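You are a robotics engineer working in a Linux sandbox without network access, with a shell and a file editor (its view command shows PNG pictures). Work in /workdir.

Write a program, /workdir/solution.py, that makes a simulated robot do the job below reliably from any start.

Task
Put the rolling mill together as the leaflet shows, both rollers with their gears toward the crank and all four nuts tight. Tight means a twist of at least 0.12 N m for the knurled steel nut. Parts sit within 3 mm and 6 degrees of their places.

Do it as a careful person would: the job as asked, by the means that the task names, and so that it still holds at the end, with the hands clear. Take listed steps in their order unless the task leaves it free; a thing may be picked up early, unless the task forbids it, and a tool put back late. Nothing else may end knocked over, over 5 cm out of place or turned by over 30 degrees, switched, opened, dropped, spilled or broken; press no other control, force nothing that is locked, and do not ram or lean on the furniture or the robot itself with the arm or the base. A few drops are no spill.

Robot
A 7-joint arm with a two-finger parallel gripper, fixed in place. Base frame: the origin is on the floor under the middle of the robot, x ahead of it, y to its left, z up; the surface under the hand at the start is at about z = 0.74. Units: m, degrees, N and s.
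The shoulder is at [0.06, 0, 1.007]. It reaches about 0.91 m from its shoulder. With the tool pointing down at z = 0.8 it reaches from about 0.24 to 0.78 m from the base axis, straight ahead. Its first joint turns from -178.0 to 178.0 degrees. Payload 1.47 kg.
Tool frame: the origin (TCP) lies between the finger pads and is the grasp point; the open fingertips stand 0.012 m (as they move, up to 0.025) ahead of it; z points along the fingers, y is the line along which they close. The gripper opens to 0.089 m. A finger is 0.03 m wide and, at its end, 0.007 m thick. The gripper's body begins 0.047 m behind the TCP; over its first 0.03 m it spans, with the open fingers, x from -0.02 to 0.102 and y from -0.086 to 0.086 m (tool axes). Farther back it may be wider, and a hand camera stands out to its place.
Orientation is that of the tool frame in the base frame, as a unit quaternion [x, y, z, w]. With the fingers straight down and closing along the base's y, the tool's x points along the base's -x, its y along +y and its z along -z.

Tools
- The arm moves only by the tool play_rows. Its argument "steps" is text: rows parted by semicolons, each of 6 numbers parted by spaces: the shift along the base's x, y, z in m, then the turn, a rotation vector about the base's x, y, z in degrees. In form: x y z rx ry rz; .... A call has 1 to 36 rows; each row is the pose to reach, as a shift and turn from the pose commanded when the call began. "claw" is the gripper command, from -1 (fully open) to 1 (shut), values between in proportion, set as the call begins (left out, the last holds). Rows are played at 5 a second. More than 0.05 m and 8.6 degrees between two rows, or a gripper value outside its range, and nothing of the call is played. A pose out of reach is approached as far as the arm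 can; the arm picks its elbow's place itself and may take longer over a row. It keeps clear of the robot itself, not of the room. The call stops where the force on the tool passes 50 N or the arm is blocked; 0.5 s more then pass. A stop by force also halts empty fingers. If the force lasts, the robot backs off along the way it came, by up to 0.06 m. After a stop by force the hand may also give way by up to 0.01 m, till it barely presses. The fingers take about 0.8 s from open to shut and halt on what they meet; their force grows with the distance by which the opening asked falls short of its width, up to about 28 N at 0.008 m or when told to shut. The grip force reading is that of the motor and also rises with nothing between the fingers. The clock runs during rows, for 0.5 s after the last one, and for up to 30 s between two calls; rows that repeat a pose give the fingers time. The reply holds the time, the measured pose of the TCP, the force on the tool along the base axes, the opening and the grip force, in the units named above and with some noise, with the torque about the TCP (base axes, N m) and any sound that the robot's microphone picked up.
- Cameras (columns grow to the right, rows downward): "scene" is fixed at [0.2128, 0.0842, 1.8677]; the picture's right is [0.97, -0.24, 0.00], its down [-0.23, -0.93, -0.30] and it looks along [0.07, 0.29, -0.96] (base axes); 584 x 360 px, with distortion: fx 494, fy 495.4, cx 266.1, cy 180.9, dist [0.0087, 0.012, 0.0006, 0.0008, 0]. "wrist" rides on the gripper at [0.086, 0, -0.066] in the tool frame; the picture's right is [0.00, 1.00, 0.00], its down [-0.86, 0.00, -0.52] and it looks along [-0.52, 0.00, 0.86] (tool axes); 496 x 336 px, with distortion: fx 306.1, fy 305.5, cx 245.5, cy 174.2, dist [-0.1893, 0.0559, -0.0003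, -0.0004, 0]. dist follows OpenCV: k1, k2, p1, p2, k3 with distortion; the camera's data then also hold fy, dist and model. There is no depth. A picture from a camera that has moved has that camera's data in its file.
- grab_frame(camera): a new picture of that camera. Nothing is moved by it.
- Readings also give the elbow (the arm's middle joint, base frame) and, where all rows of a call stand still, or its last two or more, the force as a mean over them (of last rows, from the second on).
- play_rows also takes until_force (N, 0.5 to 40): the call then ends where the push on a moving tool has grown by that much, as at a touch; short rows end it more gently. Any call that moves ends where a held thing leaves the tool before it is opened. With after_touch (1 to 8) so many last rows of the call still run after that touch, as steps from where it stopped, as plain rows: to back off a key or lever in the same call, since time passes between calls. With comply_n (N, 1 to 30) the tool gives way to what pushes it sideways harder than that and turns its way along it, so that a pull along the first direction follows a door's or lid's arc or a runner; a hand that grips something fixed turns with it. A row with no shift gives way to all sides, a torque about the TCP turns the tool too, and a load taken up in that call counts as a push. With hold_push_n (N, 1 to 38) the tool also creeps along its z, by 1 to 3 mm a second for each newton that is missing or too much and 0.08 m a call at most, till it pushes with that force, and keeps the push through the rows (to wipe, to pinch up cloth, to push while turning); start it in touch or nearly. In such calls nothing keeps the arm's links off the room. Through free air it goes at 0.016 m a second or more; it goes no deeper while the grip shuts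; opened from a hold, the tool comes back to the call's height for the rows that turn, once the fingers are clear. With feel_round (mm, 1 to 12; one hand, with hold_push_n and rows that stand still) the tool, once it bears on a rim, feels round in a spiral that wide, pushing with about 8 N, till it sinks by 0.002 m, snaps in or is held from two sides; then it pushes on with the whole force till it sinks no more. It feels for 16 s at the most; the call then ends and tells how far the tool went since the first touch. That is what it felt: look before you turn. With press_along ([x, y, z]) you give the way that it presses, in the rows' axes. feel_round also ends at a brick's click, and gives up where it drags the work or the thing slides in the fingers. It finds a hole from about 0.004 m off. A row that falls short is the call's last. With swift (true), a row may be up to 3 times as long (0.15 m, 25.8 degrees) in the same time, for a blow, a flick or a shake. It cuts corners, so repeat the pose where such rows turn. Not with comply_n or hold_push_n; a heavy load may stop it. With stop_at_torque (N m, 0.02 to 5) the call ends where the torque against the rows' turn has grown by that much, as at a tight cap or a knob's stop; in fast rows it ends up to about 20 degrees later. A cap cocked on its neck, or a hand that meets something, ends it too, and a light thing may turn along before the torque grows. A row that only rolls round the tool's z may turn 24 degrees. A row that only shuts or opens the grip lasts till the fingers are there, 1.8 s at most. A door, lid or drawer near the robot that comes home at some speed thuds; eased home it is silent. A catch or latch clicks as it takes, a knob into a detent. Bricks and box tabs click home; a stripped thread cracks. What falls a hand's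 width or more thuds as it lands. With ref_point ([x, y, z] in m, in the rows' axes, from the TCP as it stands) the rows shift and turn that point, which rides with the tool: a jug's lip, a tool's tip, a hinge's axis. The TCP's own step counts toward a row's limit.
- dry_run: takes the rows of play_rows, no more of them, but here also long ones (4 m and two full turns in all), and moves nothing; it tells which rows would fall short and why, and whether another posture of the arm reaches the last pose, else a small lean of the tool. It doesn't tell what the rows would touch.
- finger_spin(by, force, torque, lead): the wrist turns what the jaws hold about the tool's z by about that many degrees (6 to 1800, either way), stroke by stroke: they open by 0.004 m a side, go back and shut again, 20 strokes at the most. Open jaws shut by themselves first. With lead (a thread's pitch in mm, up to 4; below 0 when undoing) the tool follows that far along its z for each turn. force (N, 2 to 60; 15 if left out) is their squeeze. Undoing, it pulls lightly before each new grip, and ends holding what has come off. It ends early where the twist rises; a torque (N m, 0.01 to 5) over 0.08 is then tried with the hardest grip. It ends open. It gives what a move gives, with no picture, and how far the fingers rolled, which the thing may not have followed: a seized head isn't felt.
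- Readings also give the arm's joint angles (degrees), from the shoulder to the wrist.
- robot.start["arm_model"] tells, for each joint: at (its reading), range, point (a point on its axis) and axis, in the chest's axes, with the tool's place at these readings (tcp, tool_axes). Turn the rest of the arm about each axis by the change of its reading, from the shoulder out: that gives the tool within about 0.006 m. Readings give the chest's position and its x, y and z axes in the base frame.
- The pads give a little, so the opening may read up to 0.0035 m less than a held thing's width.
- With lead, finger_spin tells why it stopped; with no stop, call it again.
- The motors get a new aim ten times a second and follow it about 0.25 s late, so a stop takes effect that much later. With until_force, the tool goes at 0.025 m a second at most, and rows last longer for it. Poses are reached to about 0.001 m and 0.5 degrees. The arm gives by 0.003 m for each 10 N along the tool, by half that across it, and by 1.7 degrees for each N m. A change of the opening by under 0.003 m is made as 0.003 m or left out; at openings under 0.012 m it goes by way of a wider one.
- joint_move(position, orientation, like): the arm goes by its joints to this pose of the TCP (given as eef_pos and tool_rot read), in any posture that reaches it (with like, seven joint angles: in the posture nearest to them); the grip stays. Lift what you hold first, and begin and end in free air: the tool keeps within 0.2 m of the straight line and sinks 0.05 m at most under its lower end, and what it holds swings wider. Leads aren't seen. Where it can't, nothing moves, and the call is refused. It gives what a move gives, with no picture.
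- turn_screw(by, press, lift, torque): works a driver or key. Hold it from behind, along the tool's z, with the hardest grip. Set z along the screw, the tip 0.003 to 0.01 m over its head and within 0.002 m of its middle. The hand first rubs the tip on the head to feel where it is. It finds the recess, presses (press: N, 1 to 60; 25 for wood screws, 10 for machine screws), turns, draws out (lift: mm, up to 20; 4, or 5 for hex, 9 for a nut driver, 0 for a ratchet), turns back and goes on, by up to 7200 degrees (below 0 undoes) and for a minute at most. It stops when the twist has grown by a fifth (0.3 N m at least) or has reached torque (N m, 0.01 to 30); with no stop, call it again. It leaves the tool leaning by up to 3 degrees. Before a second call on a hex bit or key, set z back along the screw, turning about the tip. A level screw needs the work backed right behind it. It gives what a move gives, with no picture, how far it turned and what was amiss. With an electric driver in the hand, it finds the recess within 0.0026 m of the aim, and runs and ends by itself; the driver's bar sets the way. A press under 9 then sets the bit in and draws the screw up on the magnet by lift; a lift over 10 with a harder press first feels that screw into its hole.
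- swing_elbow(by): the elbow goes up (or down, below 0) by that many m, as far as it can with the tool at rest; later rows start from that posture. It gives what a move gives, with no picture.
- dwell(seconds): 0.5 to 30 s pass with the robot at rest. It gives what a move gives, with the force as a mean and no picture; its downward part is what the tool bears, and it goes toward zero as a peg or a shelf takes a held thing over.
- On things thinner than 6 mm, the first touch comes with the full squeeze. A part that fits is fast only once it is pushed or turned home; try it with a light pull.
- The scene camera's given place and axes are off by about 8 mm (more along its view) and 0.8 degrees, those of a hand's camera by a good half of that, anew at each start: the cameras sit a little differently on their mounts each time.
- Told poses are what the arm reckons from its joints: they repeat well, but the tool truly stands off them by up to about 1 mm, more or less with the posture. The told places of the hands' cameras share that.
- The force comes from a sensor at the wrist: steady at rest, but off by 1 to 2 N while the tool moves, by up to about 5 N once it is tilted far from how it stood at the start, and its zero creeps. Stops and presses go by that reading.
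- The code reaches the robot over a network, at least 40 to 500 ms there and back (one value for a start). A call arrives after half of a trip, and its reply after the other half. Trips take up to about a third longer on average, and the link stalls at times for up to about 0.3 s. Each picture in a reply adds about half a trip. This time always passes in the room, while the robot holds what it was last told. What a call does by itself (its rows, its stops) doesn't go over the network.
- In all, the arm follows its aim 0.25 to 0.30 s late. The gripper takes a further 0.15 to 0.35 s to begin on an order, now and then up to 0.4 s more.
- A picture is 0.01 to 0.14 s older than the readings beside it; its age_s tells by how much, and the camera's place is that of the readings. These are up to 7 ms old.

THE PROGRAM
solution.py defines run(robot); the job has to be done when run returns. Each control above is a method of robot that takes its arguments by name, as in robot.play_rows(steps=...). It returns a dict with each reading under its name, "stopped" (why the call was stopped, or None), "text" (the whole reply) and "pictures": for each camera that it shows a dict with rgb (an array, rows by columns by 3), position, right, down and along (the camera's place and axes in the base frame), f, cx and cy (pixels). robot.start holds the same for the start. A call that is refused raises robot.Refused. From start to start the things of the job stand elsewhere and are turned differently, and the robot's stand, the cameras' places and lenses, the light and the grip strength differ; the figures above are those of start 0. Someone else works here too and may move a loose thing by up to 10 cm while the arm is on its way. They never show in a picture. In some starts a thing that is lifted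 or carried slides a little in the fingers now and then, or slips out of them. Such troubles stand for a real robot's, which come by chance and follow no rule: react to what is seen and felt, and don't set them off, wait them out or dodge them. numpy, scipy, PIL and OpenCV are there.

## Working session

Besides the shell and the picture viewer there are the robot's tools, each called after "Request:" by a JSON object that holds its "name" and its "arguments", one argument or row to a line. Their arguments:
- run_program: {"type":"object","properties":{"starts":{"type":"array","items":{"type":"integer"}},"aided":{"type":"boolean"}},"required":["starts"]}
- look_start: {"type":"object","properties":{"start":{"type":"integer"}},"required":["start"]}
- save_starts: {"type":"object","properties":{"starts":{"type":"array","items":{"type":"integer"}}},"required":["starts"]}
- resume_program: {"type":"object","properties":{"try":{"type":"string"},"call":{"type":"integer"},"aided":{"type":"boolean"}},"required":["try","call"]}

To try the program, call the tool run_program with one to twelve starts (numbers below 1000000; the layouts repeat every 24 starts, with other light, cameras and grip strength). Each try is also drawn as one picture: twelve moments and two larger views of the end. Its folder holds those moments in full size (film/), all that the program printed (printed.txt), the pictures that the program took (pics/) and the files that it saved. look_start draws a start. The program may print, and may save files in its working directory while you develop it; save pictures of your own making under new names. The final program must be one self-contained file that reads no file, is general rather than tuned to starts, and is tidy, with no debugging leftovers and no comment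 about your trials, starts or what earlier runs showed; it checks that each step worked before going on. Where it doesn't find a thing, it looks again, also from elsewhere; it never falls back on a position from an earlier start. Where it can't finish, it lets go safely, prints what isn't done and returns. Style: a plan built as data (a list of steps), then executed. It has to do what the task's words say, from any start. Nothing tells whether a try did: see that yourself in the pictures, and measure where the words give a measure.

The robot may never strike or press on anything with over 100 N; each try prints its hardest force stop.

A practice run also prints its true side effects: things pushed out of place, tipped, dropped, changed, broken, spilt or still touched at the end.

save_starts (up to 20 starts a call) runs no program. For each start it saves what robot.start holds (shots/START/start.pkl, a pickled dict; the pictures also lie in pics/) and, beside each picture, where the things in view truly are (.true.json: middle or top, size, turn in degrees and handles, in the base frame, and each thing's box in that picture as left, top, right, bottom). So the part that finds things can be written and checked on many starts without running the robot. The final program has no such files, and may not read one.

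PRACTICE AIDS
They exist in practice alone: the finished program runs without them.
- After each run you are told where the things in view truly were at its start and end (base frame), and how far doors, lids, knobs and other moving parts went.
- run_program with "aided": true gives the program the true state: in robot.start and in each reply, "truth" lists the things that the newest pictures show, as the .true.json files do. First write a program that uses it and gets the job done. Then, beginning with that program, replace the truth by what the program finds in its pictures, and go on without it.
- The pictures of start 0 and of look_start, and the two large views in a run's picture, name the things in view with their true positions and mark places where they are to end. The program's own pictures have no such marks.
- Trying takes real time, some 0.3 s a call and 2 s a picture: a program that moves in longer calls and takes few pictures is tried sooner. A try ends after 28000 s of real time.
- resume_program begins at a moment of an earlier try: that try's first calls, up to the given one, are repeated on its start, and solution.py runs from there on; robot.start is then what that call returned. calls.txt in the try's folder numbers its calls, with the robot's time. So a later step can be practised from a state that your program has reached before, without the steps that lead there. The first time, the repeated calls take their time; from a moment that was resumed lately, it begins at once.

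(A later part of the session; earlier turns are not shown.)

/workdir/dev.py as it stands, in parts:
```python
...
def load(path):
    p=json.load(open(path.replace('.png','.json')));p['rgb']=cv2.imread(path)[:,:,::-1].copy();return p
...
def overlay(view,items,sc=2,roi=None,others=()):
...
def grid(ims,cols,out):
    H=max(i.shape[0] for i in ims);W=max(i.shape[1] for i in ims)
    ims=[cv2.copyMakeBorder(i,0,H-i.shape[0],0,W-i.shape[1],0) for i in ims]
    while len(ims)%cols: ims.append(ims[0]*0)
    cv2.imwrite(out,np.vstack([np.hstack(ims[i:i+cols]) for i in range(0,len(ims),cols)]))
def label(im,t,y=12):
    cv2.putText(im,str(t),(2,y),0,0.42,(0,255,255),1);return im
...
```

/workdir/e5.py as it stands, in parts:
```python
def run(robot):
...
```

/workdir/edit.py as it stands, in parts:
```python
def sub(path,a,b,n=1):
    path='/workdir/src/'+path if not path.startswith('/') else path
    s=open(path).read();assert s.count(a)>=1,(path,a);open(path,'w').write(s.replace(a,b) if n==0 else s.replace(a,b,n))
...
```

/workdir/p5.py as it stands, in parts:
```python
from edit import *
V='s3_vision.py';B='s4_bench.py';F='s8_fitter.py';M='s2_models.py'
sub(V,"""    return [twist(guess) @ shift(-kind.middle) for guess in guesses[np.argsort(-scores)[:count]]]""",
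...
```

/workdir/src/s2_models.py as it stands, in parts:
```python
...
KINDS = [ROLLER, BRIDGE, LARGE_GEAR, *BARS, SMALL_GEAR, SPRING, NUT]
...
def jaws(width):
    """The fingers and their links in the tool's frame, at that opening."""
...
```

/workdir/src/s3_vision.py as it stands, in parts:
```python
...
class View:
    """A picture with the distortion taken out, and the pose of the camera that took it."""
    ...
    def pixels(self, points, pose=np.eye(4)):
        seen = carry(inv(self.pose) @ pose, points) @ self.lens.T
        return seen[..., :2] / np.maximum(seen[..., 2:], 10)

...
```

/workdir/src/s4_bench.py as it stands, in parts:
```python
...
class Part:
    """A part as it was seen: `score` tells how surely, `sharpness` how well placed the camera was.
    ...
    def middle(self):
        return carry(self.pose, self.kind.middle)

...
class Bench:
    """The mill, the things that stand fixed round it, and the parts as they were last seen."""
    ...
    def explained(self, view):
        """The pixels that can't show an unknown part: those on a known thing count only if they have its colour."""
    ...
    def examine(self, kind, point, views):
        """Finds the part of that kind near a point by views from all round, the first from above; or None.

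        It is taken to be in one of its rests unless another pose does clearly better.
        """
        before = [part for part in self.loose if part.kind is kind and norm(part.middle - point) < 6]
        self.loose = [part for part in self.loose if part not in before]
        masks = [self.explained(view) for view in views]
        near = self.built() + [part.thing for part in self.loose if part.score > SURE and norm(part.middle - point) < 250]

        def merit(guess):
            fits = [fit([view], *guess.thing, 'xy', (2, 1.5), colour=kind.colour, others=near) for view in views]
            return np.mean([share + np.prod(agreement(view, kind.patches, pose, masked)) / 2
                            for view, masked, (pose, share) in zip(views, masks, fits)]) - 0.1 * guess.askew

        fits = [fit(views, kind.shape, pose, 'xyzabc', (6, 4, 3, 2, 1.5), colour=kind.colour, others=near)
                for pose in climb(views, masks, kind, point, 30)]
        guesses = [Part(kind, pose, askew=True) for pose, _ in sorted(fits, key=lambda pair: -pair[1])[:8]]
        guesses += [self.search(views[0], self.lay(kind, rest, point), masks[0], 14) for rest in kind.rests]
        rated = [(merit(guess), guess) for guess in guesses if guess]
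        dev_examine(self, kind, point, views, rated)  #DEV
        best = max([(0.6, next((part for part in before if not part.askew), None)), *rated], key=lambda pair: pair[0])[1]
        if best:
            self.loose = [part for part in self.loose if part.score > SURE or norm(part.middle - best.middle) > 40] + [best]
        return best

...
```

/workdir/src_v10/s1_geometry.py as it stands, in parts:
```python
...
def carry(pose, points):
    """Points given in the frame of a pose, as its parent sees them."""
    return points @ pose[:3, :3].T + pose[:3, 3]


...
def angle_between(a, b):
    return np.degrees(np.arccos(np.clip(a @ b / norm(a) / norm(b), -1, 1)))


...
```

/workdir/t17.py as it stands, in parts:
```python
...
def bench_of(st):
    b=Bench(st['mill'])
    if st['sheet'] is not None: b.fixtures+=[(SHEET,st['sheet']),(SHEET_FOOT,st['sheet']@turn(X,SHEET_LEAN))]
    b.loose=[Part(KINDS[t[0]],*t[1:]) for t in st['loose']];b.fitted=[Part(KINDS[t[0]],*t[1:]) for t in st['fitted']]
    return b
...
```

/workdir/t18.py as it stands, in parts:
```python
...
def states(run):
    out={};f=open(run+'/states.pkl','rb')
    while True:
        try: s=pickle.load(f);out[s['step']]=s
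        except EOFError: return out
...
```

```bash
cd /workdir && for s in 72 73 74 75 76 77 78 79; do echo "== $s"; grep -E "DROP|ex_|RESULT|SETBACK|moved " runs/033_start$s/log.txt | cut -c1-220; done; sed -n 60,81p src/devtools.py
```

```text
== 72
  SETBACK the arm was stopped: stopped in row 5: the held thing left the tool; the commanded pose is now the measured one
   ex_03_015 tall bearing [-354. -201.] rest 1.34 z10 tilt90 err0.4 | askew 0.85 z10 tilt164 err0.9 | true z10 tilt90
   ex_03_022 tall bearing [ 165. -140.] rest 1.38 z13 tilt0 err0.6 | askew 1.29 z12 tilt0 err1.1 | true z13 tilt0
DROP bearing cap on mill [-8. 71.]
   ex_30_044 bearing cap [ -9. 160.] rest 1.18 z9 tilt180 err0.6 | askew 0.67 z8 tilt93 err1.8 | true z9 tilt180
   ex_30_049 bearing cap [-10. 167.] rest 1.17 z9 tilt180 err0.5 | askew 0.69 z8 tilt93 err1.9 | true z9 tilt180
RESULT bearing cap rest moved
  SETBACK outer the arm was stopped: stopped in row 7: the held thing left the tool; the commanded pose is now the measured one
DROP nut on mill [-75. -44.]
   ex_32_062 nut [-102.  -44.] rest 1.09 z13 tilt180 err1.0 | askew 1.07 z13 tilt179 err1.0 | true z13 tilt180
RESULT nut rest moved
DROP low bearing on mill [ 84. -60.]
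   ex_33_072 low bearing [  97. -133.] rest 1.34 z10 tilt90 err0.5 | askew 1.25 z10 tilt90 err0.8 | true z10 tilt90
RESULT low bearing rest direct
DROP large gear on mill [-5. 67.]
   ex_34_080 large gear [-15. 141.] rest 0.74 z18 tilt113 err0.4 | askew 0.68 z17 tilt113 err0.4 | true z17 tilt114
RESULT large gear rest moved
== 73
DROP spring on large gear [ 215. -151.]
   ex_30_022 spring [243. -80.] rest 1.26 z7 tilt90 err1.2 | askew 1.19 z7 tilt87 err1.1 | true z8 tilt90
RESULT spring rest direct
DROP bearing cap on mill [-11.  66.]
   ex_31_030 bearing cap [-47.  75.] rest 1.19 z10 tilt90 err1.3 | askew 1.09 z10 tilt91 err1.1 | true z11 tilt90
RESULT bearing cap rest direct
  SETBACK outer the jaws did not get the low bearing
  SETBACK outer the arm was stopped: stopped in row 8: the held thing left the tool; the commanded pose is now the measured one
DROP nut on mill [20. 74.]
   ex_36_042 nut [ 73. 145.] rest 1.12 z11 tilt90 | askew 0.74 z12 tilt174 | true None
  SETBACK the arm was stopped: stopped in row 6: the held thing left the tool; the commanded pose is now the measured one
   ex_36_050 nut [ 30. 144.] rest 1.19 z13 tilt180 | askew 1.09 z13 tilt179 | true None
RESULT nut rest
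DROP bridge on low bearing [-105.  142.]
   ex_38_058 bridge [-100.  138.] rest 0.47 z12 tilt0 err18.1 | askew 0.39 z14 tilt46 err15.9 | true z30 tilt4
RESULT bridge rest direct
  SETBACK outer the arm was stopped: the held thing left the tool; the commanded pose is now the measured one
== 74
DROP bearing cap on bearing cap [-213. -127.]
   ex_32_029 bearing cap [-417. -184.] rest none | askew none | true z10 tilt0
   ex_32_034 bearing cap [-416.   11.] rest none | askew none | true z28 tilt0
   ex_32_039 bearing cap [-205. -111.] rest none | askew 0.38 z8 tilt66 err35.4 | true z28 tilt0
   ex_32_044 bearing cap [-221. -150.] rest none | askew 0.35 z16 tilt62 err32.9 | true z10 tilt0
RESULT bearing cap not found
DROP small gear on low bearing [-346.  -52.]
   ex_33_052 small gear [-422.  -76.] rest 1.03 z14 tilt118 err0.5 | askew 1.03 z11 tilt125 err1.8 | true z13 tilt126
RESULT small gear rest
  SETBACK outer the arm was stopped: the held thing left the tool; the commanded pose is now the measured one
DROP roller on low bearing [-146.    6.]
   ex_37_063 roller [-136.   14.] rest none | askew none | true z34 tilt90
   ex_37_068 roller [-136.   14.] rest none | askew none | true z34 tilt90
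   ex_37_073 roller [-136.   14.] rest none | askew none | true z34 tilt90
RESULT roller lost
  SETBACK outer the spring is not where it was
DROP nut on roller [-126.   16.]
   ex_39_082 nut [-98. 109.] rest 1.08 z11 tilt90 err655.3 | askew 0.72 z6 tilt20 err657.6 | true z12 tilt90
RESULT nut rest
DROP spring on mill [-74. -28.]
   ex_40_090 spring [-97. -32.] rest 0.80 z10 tilt0 err4.3 | askew 0.97 z12 tilt15 err1.6 | true z13 tilt164
   ex_40_095 spring [-101.  -34.] rest 0.73 z10 tilt0 err4.3 | askew 0.89 z12 tilt164 err1.1 | true z13 tilt164
   moved spring
   ex_40_101 spring [-101.  -34.] rest 0.72 z10 tilt0 err4.8 | askew 0.91 z11 tilt17 err1.8 | true z13 tilt164
RESULT spring askew moved
== 75
DROP spring on roller [302.  62.]
   ex_31_022 spring [306.  36.] rest 1.25 z15 tilt90 err1.0 | askew 0.88 z19 tilt157 err4.6 | true z15 tilt90
RESULT spring rest direct
DROP bearing cap on bearing cap [-216.   83.]
   ex_33_030 bearing cap [-214.  109.] rest none | askew 0.44 z13 tilt92 err37.7 | true z9 tilt0
   ex_33_035 bearing cap [-215.   54.] rest none | askew 0.50 z-2 tilt88 err42.5 | true z27 tilt0
   ex_33_040 bearing cap [-416. -180.] rest none | askew none | true z27 tilt0
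   ex_33_045 bearing cap [-416.   13.] rest none | askew none | true z27 tilt0
RESULT bearing cap not found
DROP roller on small gear [150. -62.]
   ex_35_053 roller [ 135. -139.] rest 1.07 z18 tilt90 err1.1 | askew 1.00 z17 tilt90 err1.5 | true z18 tilt90
RESULT roller rest direct
DROP low bearing on bearing cap [-215.   79.]
   ex_36_061 low bearing [-215.   75.] rest 0.33 z8 tilt180 err36.7 | askew 0.69 z46 tilt80 err2.0 | true z44 tilt0
   ex_36_066 low bearing [-216.   78.] rest 0.32 z8 tilt0 err36.6 | askew 0.67 z44 tilt77 err0.7 | true z44 tilt0
RESULT low bearing askew moved
DROP small gear on mill [-67.  -3.]
   ex_37_076 small gear [-162.   35.] rest 1.11 z14 tilt118 err0.7 | askew 1.06 z13 tilt117 err0.3 | true z13 tilt117
RESULT small gear rest moved
DROP nut on mill [-75.  56.]
   ex_38_086 nut [-193.   60.] rest none | askew 0.42 z29 tilt28 | true None
   ex_38_091 nut [-192.   60.] rest none | askew 0.50 z24 tilt4 | true None
   ex_38_096 nut [-193.   60.] rest none | askew 0.44 z29 tilt28 | true None
RESULT nut lost
== 76
DROP roller on low bearing [-347.  -76.]
   ex_30_029 roller [-319. -102.] rest 0.36 z18 tilt90 err9.9 | askew 0.21 z36 tilt110 err17.9 | true z28 tilt74
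   ex_30_034 roller [-417. -177.] rest none | askew 0.78 z28 tilt74 err0.6 | true z28 tilt74
   ex_30_039 roller [-332. -108.] rest 0.38 z18 tilt90 err9.8 | askew 0.32 z33 tilt77 err9.1 | true z28 tilt74
   ex_30_044 roller [-318. -101.] rest 0.36 z18 tilt90 err10.5 | askew 0.21 z42 tilt119 err25.6 | true z28 tilt74
   ex_30_049 roller [-417. -178.] rest none | askew 0.37 z33 tilt81 err6.9 | true z28 tilt74
   ex_30_054 roller [-416.    9.] rest none | askew 0.11 z79 tilt53 err83.1 | true z28 tilt74
   ex_30_059 roller [-338. -112.] rest 0.39 z18 tilt90 err11.0 | askew 0.24 z39 tilt110 err29.4 | true z28 tilt74
   ex_30_064 roller [-318. -102.] rest 0.35 z18 tilt90 err10.1 | askew 0.24 z37 tilt109 err28.3 | true z28 tilt74
   ex_30_069 roller [-416. -177.] rest none | askew 0.76 z27 tilt74 err1.1 | true z28 tilt74
   ex_30_074 roller [-332. -107.] rest 0.36 z18 tilt90 err9.9 | askew 0.21 z46 tilt118 err30.0 | true z28 tilt74
   ex_30_079 roller [-319. -102.] rest 0.37 z18 tilt90 err10.1 | askew 0.23 z45 tilt117 err30.6 | true z28 tilt74
   ex_30_084 roller [-416. -176.] rest none | askew 0.77 z27 tilt74 err0.9 | true z28 tilt74
RESULT roller lost
DROP spring on mill [-4. 53.]
   ex_31_092 spring [-3. 49.] rest 0.10 z10 tilt0 err25.9 | askew 1.17 z35 tilt1 err0.8 | true z36 tilt0
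   ex_31_097 spring [-4. 53.] rest none | askew 1.05 z35 tilt1 err0.7 | true z36 tilt0
RESULT spring askew moved
DROP bridge on roller [-341. -114.]
   ex_32_106 bridge [-356. -113.] rest 0.44 z12 tilt0 err18.0 | askew 1.16 z29 tilt1 err1.1 | true z30 tilt1
RESULT bridge askew moved
== 77
DROP nut on mill [-59.  63.]
   ex_30_008 nut [-416. -183.] rest none | askew none | true None
   ex_30_013 nut [-69.  58.] rest 0.42 z13 tilt0 | askew 0.60 z35 tilt12 | true None
   ex_30_016 nut [-417.   67.] rest none | askew none | true None
   ex_30_021 nut [-70.  58.] rest 0.37 z13 tilt180 | askew 0.56 z31 tilt29 | true None
   moved low bearing
   ex_30_028 nut [-70.  58.] rest none | askew none | true None
  SETBACK the jaws did not get the nut
   ex_30_033 nut [-70.  58.] rest none | askew none | true None
  SETBACK the jaws did not get the nut
RESULT nut rest setback
DROP large gear on bearing cap [-124.  -29.]
   ex_31_041 large gear [-118.  -22.] rest 0.41 z26 tilt0 err19.0 | askew 0.22 z37 tilt44 err16.7 | true z45 tilt0
   ex_31_046 large gear [-119.  -22.] rest 0.40 z26 tilt0 err19.0 | askew 0.22 z15 tilt89 err34.8 | true z45 tilt0
   ex_31_051 large gear [-119.  -22.] rest 0.40 z26 tilt0 err19.0 | askew 0.19 z32 tilt57 err24.2 | true z45 tilt0
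RESULT large gear lost
DROP roller on small gear [121. -26.]
   ex_32_059 roller [165.  -7.] rest 0.97 z18 tilt90 err0.6 | askew 0.95 z17 tilt90 err1.6 | true z18 tilt90
RESULT roller rest direct
== 78
DROP nut on mill [-51.  74.]
   ex_30_043 nut [-71. 106.] rest 1.15 z11 tilt90 | askew 0.71 z6 tilt18 | true None
RESULT nut rest direct
  SETBACK outer the jaws did not get the bearing cap
DROP spring on mill [ 7. 55.]
   ex_33_052 spring [52. 70.] rest 0.95 z10 tilt0 err1.1 | askew 0.88 z9 tilt2 err1.2 | true z10 tilt0
   moved small gear
   ex_33_059 spring [52. 71.] rest 1.00 z10 tilt0 err1.2 | askew 0.91 z9 tilt2 err1.3 | true z10 tilt0
   moved nut
   ex_33_066 spring [53. 71.] rest 0.95 z10 tilt0 err1.1 | askew 0.91 z10 tilt2 err0.9 | true z10 tilt0
RESULT spring rest moved
== 79
  SETBACK the tall bearing is not where it was
   ex_03_013 tall bearing [-254.   80.] rest none | askew none | true z14 tilt0
   ex_03_018 tall bearing [-223.  -14.] rest 1.38 z13 tilt0 err0.9 | askew 1.28 z13 tilt0 err1.1 | true z14 tilt0
DROP spring on mill [-76.  59.]
   ex_30_054 spring [-77.  58.] rest 1.35 z10 tilt0 err0.9 | askew 1.26 z9 tilt1 err1.3 | true z11 tilt0
RESULT spring rest direct
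DROP roller on bearing cap [-154.   17.]
   ex_31_062 roller [-201.  145.] rest 0.88 z18 tilt90 err2.6 | askew 0.86 z17 tilt90 err1.8 | true z19 tilt90
RESULT roller rest direct
DROP low bearing on bearing cap [-143.    4.]
   ex_32_070 low bearing [-138.   12.] rest 0.31 z8 tilt180 err18.6 | askew none | true z27 tilt0
   ex_32_075 low bearing [-138.   12.] rest 0.32 z8 tilt0 err18.6 | askew none | true z27 tilt0
   ex_32_080 low bearing [-138.   12.] rest 0.32 z8 tilt180 err18.6 | askew none | true z27 tilt0
RESULT low bearing lost
DROP large gear on mill [-49.  74.]
   ex_33_088 large gear [-35.  90.] rest 0.96 z26 tilt0 err1.6 | askew 0.32 z17 tilt40 err13.4 | true z27 tilt0
RESULT large gear rest direct
    if not CHAOS: return
    arm = f.arm
    if _RNG[0] is None: _RNG[0] = np.random.default_rng(int(abs(f.bench.mill[0, 3]) * 100) + CHAOS_SEED)
    rng = _RNG[0]
    if rng.random() > CHAOS.get(f.load.kind.name, CHAOS['*']) or len(f.way_out) < 2: return
    hover = f.way_out[-1]; f.way_out = f.way_out[:-1]; f.rise(); f.way_out = [hover]
    tilt = np.r_[rng.normal(0, 10, 2), 0] * (rng.random() < 0.6); m = carry(arm.pose, f.load.middle)
    arm.go(shift(0, 0, rng.uniform(0, 40)) @ shift(m) @ turn(tilt, 1) @ shift(-m) @ arm.aim)
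    arm.play([shift(0, 0, 4 * k) @ arm.aim for k in range(1, 6)], claw=1 - min(f.grasp.width + 6, 89) / 44.5)
    arm.set_jaws(0)
    raise Setback('DEV drop')
_TRUTH = []
def dev_examine(b, kind, point, views, rated):
    f = _F[0]; _STEP[1] += 1; name = 'ex_%02d_%03d' % tuple(_STEP)
    key = {'tall bearing': 'tall', 'low bearing': 'low', 'bearing cap': 'cap', 'small gear': 'small', 'large gear': 'large'}.get(kind.name, kind.name)
    T = [t for ts in _TRUTH[-len(views):] for t in (ts['things'] if isinstance(ts, dict) else ts) if key in t['name'] and 'centre' in t]
    t = min(T, key=lambda t: norm(1000 * np.array(t['centre']) - point), default=None)
    with open('exams.pkl', 'ab') as o:
        pickle.dump((name, KINDS.index(kind), point, [({**v.raw, 'rgb': cv2.imencode('.png', np.asarray(v.raw['rgb']))[1]}, v.pose, v.hand[1]) for v in views], _dump(f), t, [(m, _part(g)) for m, g in rated]), o)
    best = lambda askew: max([r for r in rated if r[1].askew == askew], key=lambda r: r[0], default=None)
    text = lambda r: 'none' if r is None else '%.2f z%.0f tilt%.0f' % (r[0], r[1].middle[2] - b.level, angle_between(r[1].pose[:3, 2], Z)) + (' err%.1f' % norm(r[1].middle - 1000 * np.array(t['centre'])) if t else '')
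    log('  ', name, kind.name, carry(inv(b.mill), point)[:2].round(), 'rest', text(best(False)), '| askew', text(best(True)), '| true', t and ('z%.0f tilt%s' % (1000 * t['centre'][2] - b.level, t.get('tilt'))), quiet=True)
```

```bash
cd /workdir
cat t57.py; sed -n 1,58p src/devtools.py; cat t17.py | head -30; cat t18.py | head -30
```

```text
"""rebuild bench of a final-build run from its pictures"""
from t18 import *
def rebuild_run(run,nfit):
    fs=sorted(glob.glob(run+'/pics/*_wrist.png'),key=lambda f:int(os.path.basename(f).split('_')[0]))[1:]
    v0=View(load(fs[0]));wood=wood_colour(v0.rgb);M=spot_mill(v0);M=fit([v0],MILL,M,'xyc',(8,5,3),colour='green')[0]
    def mk(f,c=np.eye(4)):
        v=View(load(f),c,wood);v.hand=(jaws(89),v.told@inv(MOUNT));return v
    V=[mk(f) for f in fs[1:9]]
    (M,),_=calibrate(V,[(MILL_BASE,M)],(30,20,12,8),'green');(M,),sh=calibrate(V,[(MILL,M)],(6,4,3,2,1.5));c=inv(V[0].told)@V[0].pose
    b=Bench(M);S=[mk(f,c) for f in fs[9:19]];b.find_leaflet(S)
    b.fitted=[Part(s[2],M@s[3]) for s in PLAN[2:2+nfit]]
    return b,lambda n:mk(f'{run}/pics/{n:03d}_wrist.png',c)
def sheet(views,items,out,sc=2,size=110,cols=5):
    ims=[]
    for tag,p in items:
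        for v in views:
            c=v.pixels(p.middle);ims.append(label(overlay(v,[p.thing],sc,roi=(c[0],c[1],size,size)),tag))
    grid(ims,len(views),out)
if __name__=='__main__':
    b,mk=rebuild_run('runs/028_start125',8)
    S=[mk(n) for n in (632,635,638,643,646,649,652,655,659,662)]
    for v in S: b.update(v)
    print([(p.kind.name,carry(inv(b.mill),p.middle)[:2].round().tolist()) for p in b.loose])
    for k in KINDS: print(k.name,[carry(inv(b.mill),p)[:2].round().tolist() for p in b.odd_spots(k,S)])
    q=[p for p in b.loose if p.kind is LOW_BEARING][0];print(q.score);spot=q.middle;b.loose.remove(q);V=[mk(n) for n in (612,619,622,652)]
    t=time.time();p=b.examine(LOW_BEARING,spot,V);print(time.time()-t,p.middle,p.askew)
    G=sorted(EX[-1][-1],key=lambda g:-g[0]);print([(round(m,2),g.askew) for m,g in G])
    sheet(V,[('%.2f'%m,g) for m,g in G[:3]],'v/a.png',2.5,130)
import pickle, base64, time, os
np.set_printoptions(precision=2, suppress=True, linewidth=200)
_T0 = time.time(); _STEP = [0, 0]; _LOG = []
def log(*a, quiet=False):
    line = ' '.join(str(x) for x in a)
    with open('log.txt', 'a') as f: f.write(line + '\n')
    if not quiet: print(line)
def show(T): return np.r_[T[:3, 3], rotation_vector(T)]
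def picture(view, tag, items):
    _STEP[1] += 1
    name = 'dbg_%02d_%03d_%s' % (_STEP[0], _STEP[1], tag)
    log('   pic', name, quiet=True)
    with open('views.pkl', 'ab') as f:
        pickle.dump((name, {**view.raw, 'rgb': cv2.imencode('.png', np.asarray(view.raw['rgb']))[1]}, view.pose, view.hand[1], _F[0].arm.width, _F[0].arm.wood, [([i for i, k in enumerate(KINDS) if k.shape is sh], T) for sh, T in items], _dump(_F[0])), f)
def _part(p): return p and (KINDS.index(p.kind), p.pose, p.score, p.sharpness, p.askew)
def _unpart(t): return t and Part(KINDS[t[0]], *t[1:])
def _dump(f):
    b = f.bench
    return dict(mill=b.mill, sheet=b.fixtures[1][1] if len(b.fixtures) > 1 else None, loose=[_part(p) for p in b.loose], fitted=[_part(p) for p in b.fitted],
                upset=[KINDS.index(k) for k in b.upset if k], load=_part(f.load), centres=getattr(f, 'centres', None), mounts=f.arm.mounts, mount=f.arm.mount, correction=f.arm.correction, wood=f.arm.wood)
def _restore(f, d):
    f.bench = b = Bench(d['mill'])
    if d['sheet'] is not None: b.fixtures += [(SHEET, d['sheet']), (SHEET_FOOT, d['sheet'] @ turn(X, SHEET_LEAN))]
    b.loose = [_unpart(t) for t in d['loose']]; b.fitted = [_unpart(t) for t in d['fitted']]; f.load = _unpart(d['load'])
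    b.upset = {KINDS[k] for k in d.get('upset', (0, 4, 7))}
    f.centres = list(d.get('centres') or [])
    f.arm.mounts, f.arm.mount, f.arm.correction, f.arm.wood = list(d['mounts']), d['mount'], d['correction'], d['wood']
_F = [None]; _CALLS = [0]
class _Counting:
    def __init__(self, robot): self._r = robot; self.Refused = robot.Refused; self.start = robot.start
    def __getattr__(self, name):
        fn = getattr(self._r, name)
        def call(**k):
            _CALLS[0] += 1
            if _CALLS[0] > 4500 or time.time() - _T0 > 4200: log('WATCHDOG', _CALLS[0], time.time() - _T0); raise SystemExit
            r = fn(**k)
            if name == 'grab_frame' and r.get('truth'): _TRUTH.append(r['truth'])
            if r.get('stopped') and 'as much as was asked' not in r['stopped'] and 'rose to the torque' not in r['stopped'] or 'sound' in r.get('text', ''): log('      !', _CALLS[0], name, r.get('stopped'), [l for l in r['text'].split('\n') if 'sound' in l], quiet=True)
            return r
        return call
def dev_robot(robot):
    robot = _Counting(robot)
    if RESUME:
        robot.start = {**RESUME['start'], **{k: v for k, v in robot._r.play_rows(steps='0 0 0 0 0 0').items() if k != 'pictures'}}
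        _CALLS[0] = RESUME['calls'] + 1
    return robot
def dev_step(f, number, name):
    _F[0] = f; _STEP[0] = number
    if RESUME and number < RESUME['step']: return True
    if RESUME and number == RESUME['step']: _restore(f, RESUME['state'])
    if STOP_AT is not None and number >= STOP_AT: return True
    log('== step', number, name, 'call', _CALLS[0], 'clock', f.arm.reply['clock'], 'real %.0f' % (time.time() - _T0), quiet=True)
    if f.bench:
        start = {k: v for k, v in f.robot.start.items() if k in ('arm_model', 'chest position', 'chest axes')}
        start['pictures'] = {'wrist': {k: v for k, v in f.robot.start['pictures']['wrist'].items() if k != 'rgb'}}
        with open('states.pkl', 'ab') as o: pickle.dump(dict(step=number, calls=_CALLS[0], state=_dump(f), start=start), o)
    return False
_RNG = [None]
"""re-fit logged low views"""
from dv import *
def bench_of(st):
    b=Bench(st['mill'])
    if st['sheet'] is not None: b.fixtures+=[(SHEET,st['sheet']),(SHEET_FOOT,st['sheet']@turn(X,SHEET_LEAN))]
    b.loose=[Part(KINDS[t[0]],*t[1:]) for t in st['loose']];b.fitted=[Part(KINDS[t[0]],*t[1:]) for t in st['fitted']]
    return b
def lows(runs,kinds,tag='low'):
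    for run in runs:
        for r in records(run):
            if r[0].endswith(tag) and KINDS[r[6][0][0][0]] in kinds:
                v,items=rebuild(run,r);b=bench_of(r[7]);k=KINDS[r[6][0][0][0]]
                p=min([p for p in b.loose if p.kind is k],key=lambda p:norm(p.middle-carry(items[0][1],k.middle)))
                yield run,r[0],v,b,p,items[0][1]
if __name__=='__main__':
    ims=[]
    for run,name,v,b,p,T in lows(sorted(glob.glob('runs/014*')),[NUT]):
        c=v.pixels(p.middle)
        ims.append(label(overlay(v,[(p.kind.shape,T)],2.5,roi=(c[0],c[1],100,100)),run[-7:]+name[3:10]))
    grid(ims,7,'v/a.png')
"""roller fits in all pictures vs known tray places"""
from t17 import *
def states(run):
    out={};f=open(run+'/states.pkl','rb')
    while True:
        try: s=pickle.load(f);out[s['step']]=s
        except EOFError: return out
def views_of(run,lo=0,hi=9999):
    S=states(run);st=S[2]['state']
    for f in sorted(glob.glob(run+'/pics/*_wrist.png')):
        n=int(os.path.basename(f).split('_')[0])
        if lo<=n<=hi:
            v=View(load(f),st['correction'],st['wood']);v.hand=(jaws(89),v.told@inv(st['mount']));yield n,v
def roller_cases():
    for run in ['runs/012_start0']+sorted(glob.glob('runs/014*')):
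        S=states(run);b=bench_of(S[2]['state'])
        for n,v in views_of(run,0,S[4]['calls']+14):
            for w in(-7,67):
                T=b.mill@shift(300,w,25)@LYING;p=Part(ROLLER,T)
                m=covered(v,b.fixtures)
                if v.sees(hull_of(*p.thing)) and v.slant(p.middle)<40 and agreement(v,ROLLER.patches,T,m)[1]>.95 and agreement(v,ROLLER.patches,T,m)[0]>.3: yield run,n,v,b,p,m
if __name__=='__main__':
    rng=np.random.default_rng(0);ims=[]
    for run,n,v,b,p,m in roller_cases():
        b.loose=[]
        q=b.settle(v,Part(ROLLER,shift(*rng.normal(0,1.5,2),0)@p.turned(rng.normal(0,2))),m)
        d=show(inv(b.mill)@q.pose@inv(LYING)@shift(0,0,0))-show(inv(b.mill)@p.pose@inv(LYING))
        print(run[-7:],n,'slant %.0f scale %.2f'%(v.slant(p.middle),v.scale(p.middle)),d[[0,1,5]],'%.2f'%q.score)
        c=v.pixels(p.middle);ims.append(label(overlay(v,[q.thing],2,roi=(c[0],c[1],150,150)),f'{run[-1]} {n}'))
    grid(ims[:24],6,'v/a.png')
```

```bash
cd /workdir && cat > t58.py <<'E'
"""exams of e5 runs"""
from t57 import *
def exams(run):
    st0=states(run);f=open(run+'/exams.pkl','rb')
    while True:
        try: name,k,point,raws,st,t,rated=pickle.load(f)
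        except EOFError: return
        V=[]
        for raw,pose,tool in raws:
            raw={**raw,'rgb':cv2.imdecode(raw['rgb'],1)}
            v=View(raw,st['correction'],st['wood']);v.pose=pose;v.hand=(jaws(89),tool);V.append(v)
        b=bench_of(st);b.upset={KINDS[i] for i in st['upset']}
        yield name,KINDS[k],point,V,b,t,[(m,Part(KINDS[g[0]],*g[1:])) for m,g in rated]
def get(s,name):
    for e in exams(f'runs/033_start{s}'):
        if e[0]=='ex_'+name: return e
def crops(e,size=170,sc=1.6,mask=True):
    name,k,point,V,b,t,rated=e;ims=[]
    for v in V:
        c=v.pixels(point);m=b.explained(v)
        if mask:
            v=__import__('copy').copy(v);rgb=v.rgb.copy();edge=m&~cv2.erode(np.uint8(m),np.ones((3,3))).astype(bool);rgb[edge]=(0,255,255);v.rgb=rgb
        ims.append(label(overlay(v,[g.thing for _,g in sorted(rated,key=lambda r:-r[0])[:1]],sc,roi=(c[0],c[1],size,size)),name+k.name))
    return ims+[ims[0]*0]*(5-len(ims))
if __name__=='__main__':
    ims=[]
    for a in sys.argv[1:]:
        s,n=a.split(':');ims+=crops(get(s,n))
    grid(ims,5,'v/a.png')
E
python t58.py 74:32_029 74:32_034 74:32_039 74:37_063 75:38_086
```

```text
(no output)
```

View /workdir/v/a.png

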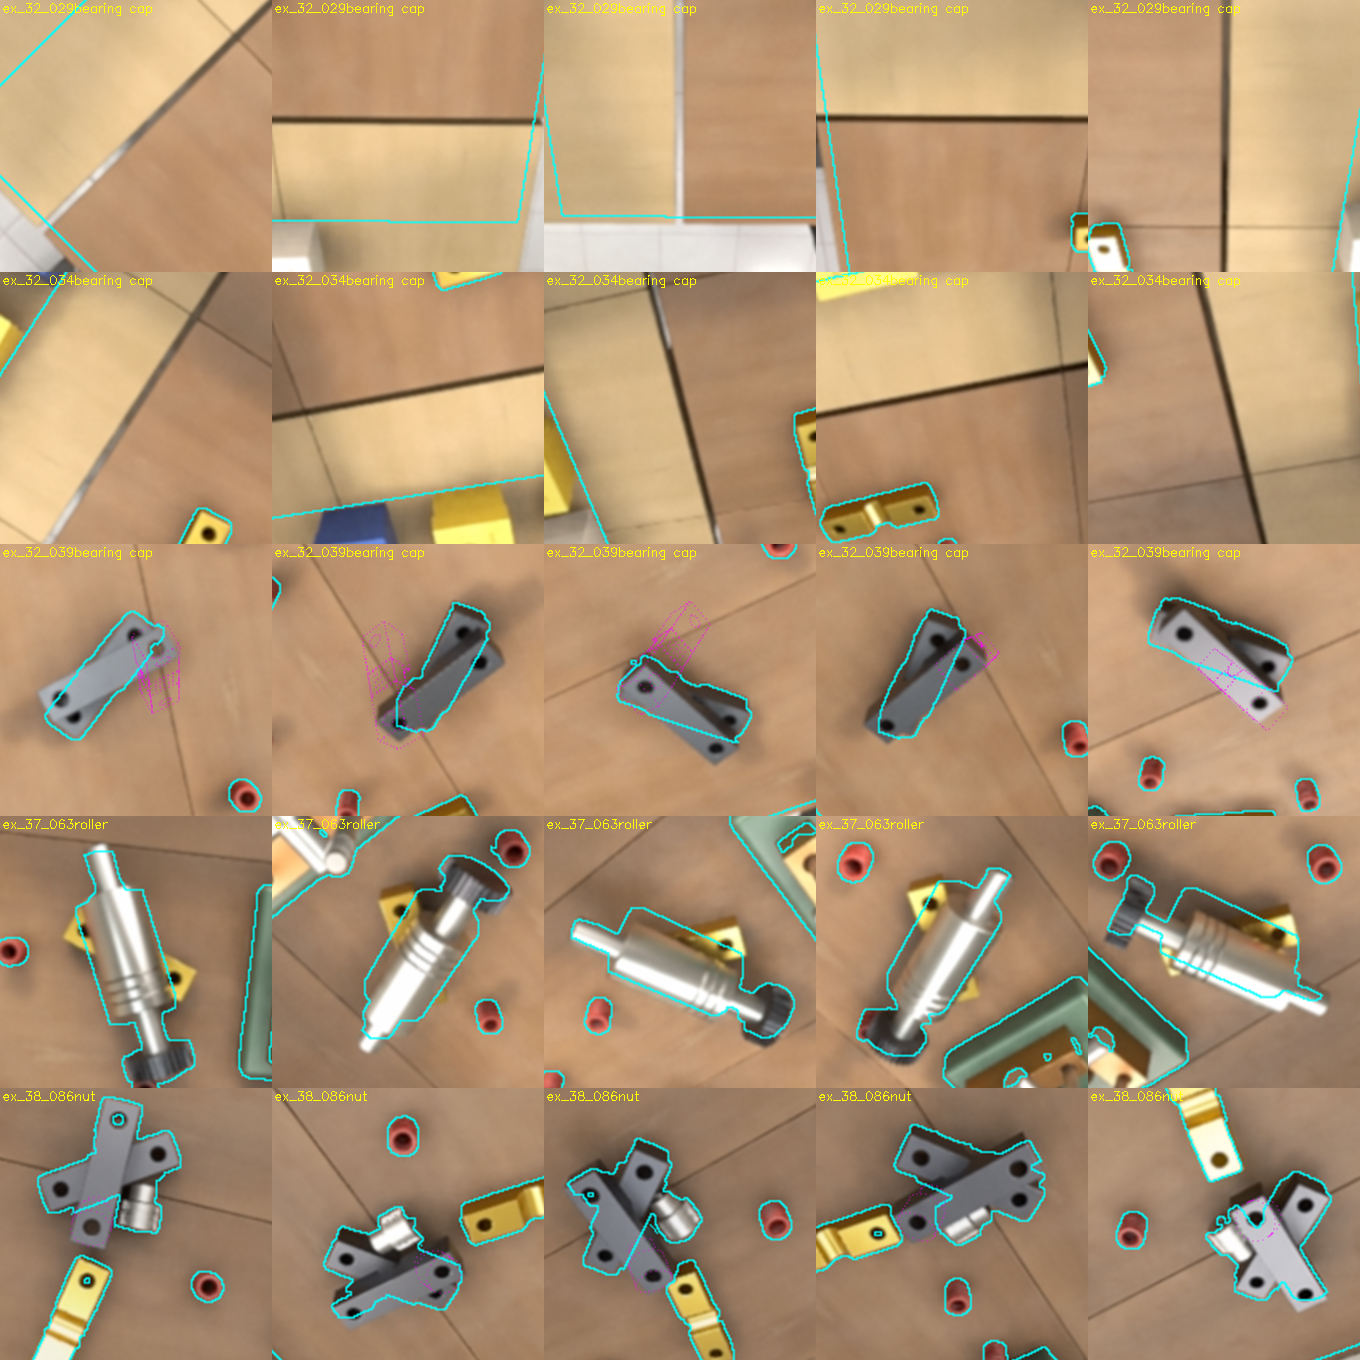

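```bash
cd /workdir && cp -r src src_v10b && cat edit.py && cat > p6.py <<'E'
from edit import *
sub('s4_bench.py',"""        before = [part for part in self.loose if part.kind is kind and norm(part.middle - point) < 6]
""","""        before = sorted((part for part in self.loose if part.kind is kind and norm(part.middle - point) < 40),
                        key=lambda part: norm(part.middle - point))[:1]
""")
E
cat > t59.py <<'E'
"""re-run all exams"""
from t58 import *
from multiprocessing import Pool
def one(run):
    out=[]
    for e in exams(run):
        name,k,point,V,b,t,rated=e
        if len(sys.argv)>1 and not any(a==run[-2:]+':'+name[3:] for a in sys.argv[1:]): continue
        t0=time.time();p=b.examine(k,point,V);R=EX[-1][-1]
        best=lambda askew:max([r for r in R if r[1].askew==askew],key=lambda r:r[0],default=None)
        text=lambda r:'none' if r is None else '%.2f z%.0f tilt%.0f'%(r[0],r[1].middle[2]-b.level,angle_between(r[1].pose[:3,2],Z))+(' err%.1f'%norm(r[1].middle-1000*np.array(t['centre'])) if t else '')
        out.append(f"{run[-2:]}:{name[3:]} {k.name} {carry(inv(b.mill),point)[:2].round()} rest {text(best(False))} | askew {text(best(True))} | true {t and 'z%.0f tilt%s'%(1000*t['centre'][2]-b.level,t.get('tilt'))} -> {p and ('ASKEW' if p.askew else 'rest')} {time.time()-t0:.1f}s")
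    return out
if __name__=='__main__':
    cv2.setNumThreads(1)
    for o in Pool(8).map(one,sorted(glob.glob('runs/033_start*'))): print('\n'.join(o)) if o else 0
E
nproc
```

```text
def sub(path,a,b,n=1):
    path='/workdir/src/'+path if not path.startswith('/') else path
    s=open(path).read();assert s.count(a)>=1,(path,a);open(path,'w').write(s.replace(a,b) if n==0 else s.replace(a,b,n))
def span(path,a,b,new):
    path='/workdir/src/'+path
    s=open(path).read();i=s.index(a);j=s.index(b,i) if b else len(s);open(path,'w').write(s[:i]+new+s[j:])
2
```

```bash
cd /workdir && python p6.py && sed -i 's/Pool(8)/Pool(2)/' t59.py && export OMP_NUM_THREADS=1 OPENBLAS_NUM_THREADS=1 && time python t59.py 73:38_058 74:32_039 74:32_044 74:37_063 75:33_030 75:33_035 75:36_061 75:38_086 76:30_029 76:30_034 76:30_039 77:30_013 77:30_021 77:30_028 77:31_041 79:32_070 79:03_013
```

```text
73:38_058 bridge [-100.  138.] rest 0.47 z12 tilt0 err18.1 | askew 0.39 z14 tilt46 err15.9 | true z30 tilt4 -> None 11.0s
74:32_039 bearing cap [-205. -111.] rest 0.64 z9 tilt0 err19.4 | askew 0.72 z24 tilt22 err5.1 | true z28 tilt0 -> ASKEW 8.5s
74:32_044 bearing cap [-221. -150.] rest 0.87 z9 tilt0 err1.2 | askew 0.77 z9 tilt1 err1.0 | true z10 tilt0 -> rest 8.5s
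74:37_063 roller [-136.   14.] rest 0.46 z18 tilt90 err16.9 | askew 0.96 z33 tilt90 err0.9 | true z34 tilt90 -> ASKEW 9.0s
75:33_030 bearing cap [-214.  109.] rest 0.64 z9 tilt0 err13.2 | askew 0.64 z8 tilt88 err1.3 | true z9 tilt0 -> rest 7.1s
75:33_035 bearing cap [-215.   54.] rest 0.53 z9 tilt0 err20.2 | askew 0.66 z8 tilt87 err19.0 | true z27 tilt0 -> ASKEW 8.4s
75:36_061 low bearing [-215.   75.] rest 0.33 z8 tilt180 err36.7 | askew 0.69 z46 tilt80 err2.0 | true z44 tilt0 -> ASKEW 8.2s
75:38_086 nut [-193.   60.] rest 0.96 z11 tilt90 | askew 0.63 z5 tilt12 | true None -> rest 6.2s
76:30_029 roller [-319. -102.] rest 0.36 z18 tilt90 err10.0 | askew 0.21 z36 tilt110 err17.9 | true z28 tilt74 -> rest 8.1s
76:30_034 roller [-417. -177.] rest none | askew 0.78 z28 tilt74 err0.6 | true z28 tilt74 -> ASKEW 7.3s
76:30_039 roller [-332. -108.] rest 0.42 z18 tilt90 err9.8 | askew 0.32 z33 tilt77 err9.1 | true z28 tilt74 -> rest 8.1s
77:30_013 nut [-69.  58.] rest 0.42 z13 tilt0 | askew 0.60 z35 tilt12 | true None -> rest 6.3s
77:30_021 nut [-70.  58.] rest 0.37 z13 tilt180 | askew 0.56 z31 tilt29 | true None -> None 6.2s
77:30_028 nut [-70.  58.] rest none | askew none | true None -> None 0.7s
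77:31_041 large gear [-118.  -22.] rest 0.41 z26 tilt0 err19.0 | askew 0.22 z37 tilt44 err16.7 | true z45 tilt0 -> rest 7.8s
79:03_013 tall bearing [-254.   80.] rest none | askew none | true z14 tilt0 -> None 0.8s
79:32_070 low bearing [-138.   12.] rest 0.55 z8 tilt180 err18.8 | askew 0.74 z25 tilt97 err1.9 | true z27 tilt0 -> ASKEW 8.8s
real	1m5.468s
user	2m7.261s
sys	0m0.774s
```

```bash
cd /workdir && cat > t60.py <<'E'
from t58 import *
ims=[]
for a in sys.argv[1:]:
    s,n=a.split(':');name,k,point,V,b,t,rated=get(s,n)
    before=sorted((p for p in b.loose if p.kind is k and norm(p.middle-point)<40),key=lambda p:norm(p.middle-point))[:1]
    keep=[p for p in b.loose if p not in before]
    print(a,[(p.kind.name,round(p.score,2),(p.middle-point).round().tolist()) for p in b.loose if norm(p.middle-point)<70])
    b.examine(k,point,V);b.loose=keep
    ims+=crops((name,k,point,V,b,t,EX[-1][-1]))
grid(ims,5,'v/a.png')
E
python t60.py 73:38_058 76:30_029 77:30_013 77:31_041 79:32_070
```

```text
73:38_058 [('small gear', np.float64(0.54), [-26.0, 32.0, 0.0])]
76:30_029 [('low bearing', np.float32(0.86), [35.0, 13.0, -12.0]), ('roller', np.float64(0.52), [-7.0, 22.0, -2.0])]
77:30_013 [('nut', np.float64(0.66), [-1.0, 1.0, -9.0]), ('low bearing', np.float32(1.18), [20.0, 35.0, -12.0])]
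77:31_041 [('large gear', np.float64(0.64), [-8.0, -1.0, 0.0])]
79:32_070 [('low bearing', np.float64(0.94), [-3.0, 11.0, 0.0]), ('nut', np.float64(0.58), [15.0, 37.0, 3.0])]
```

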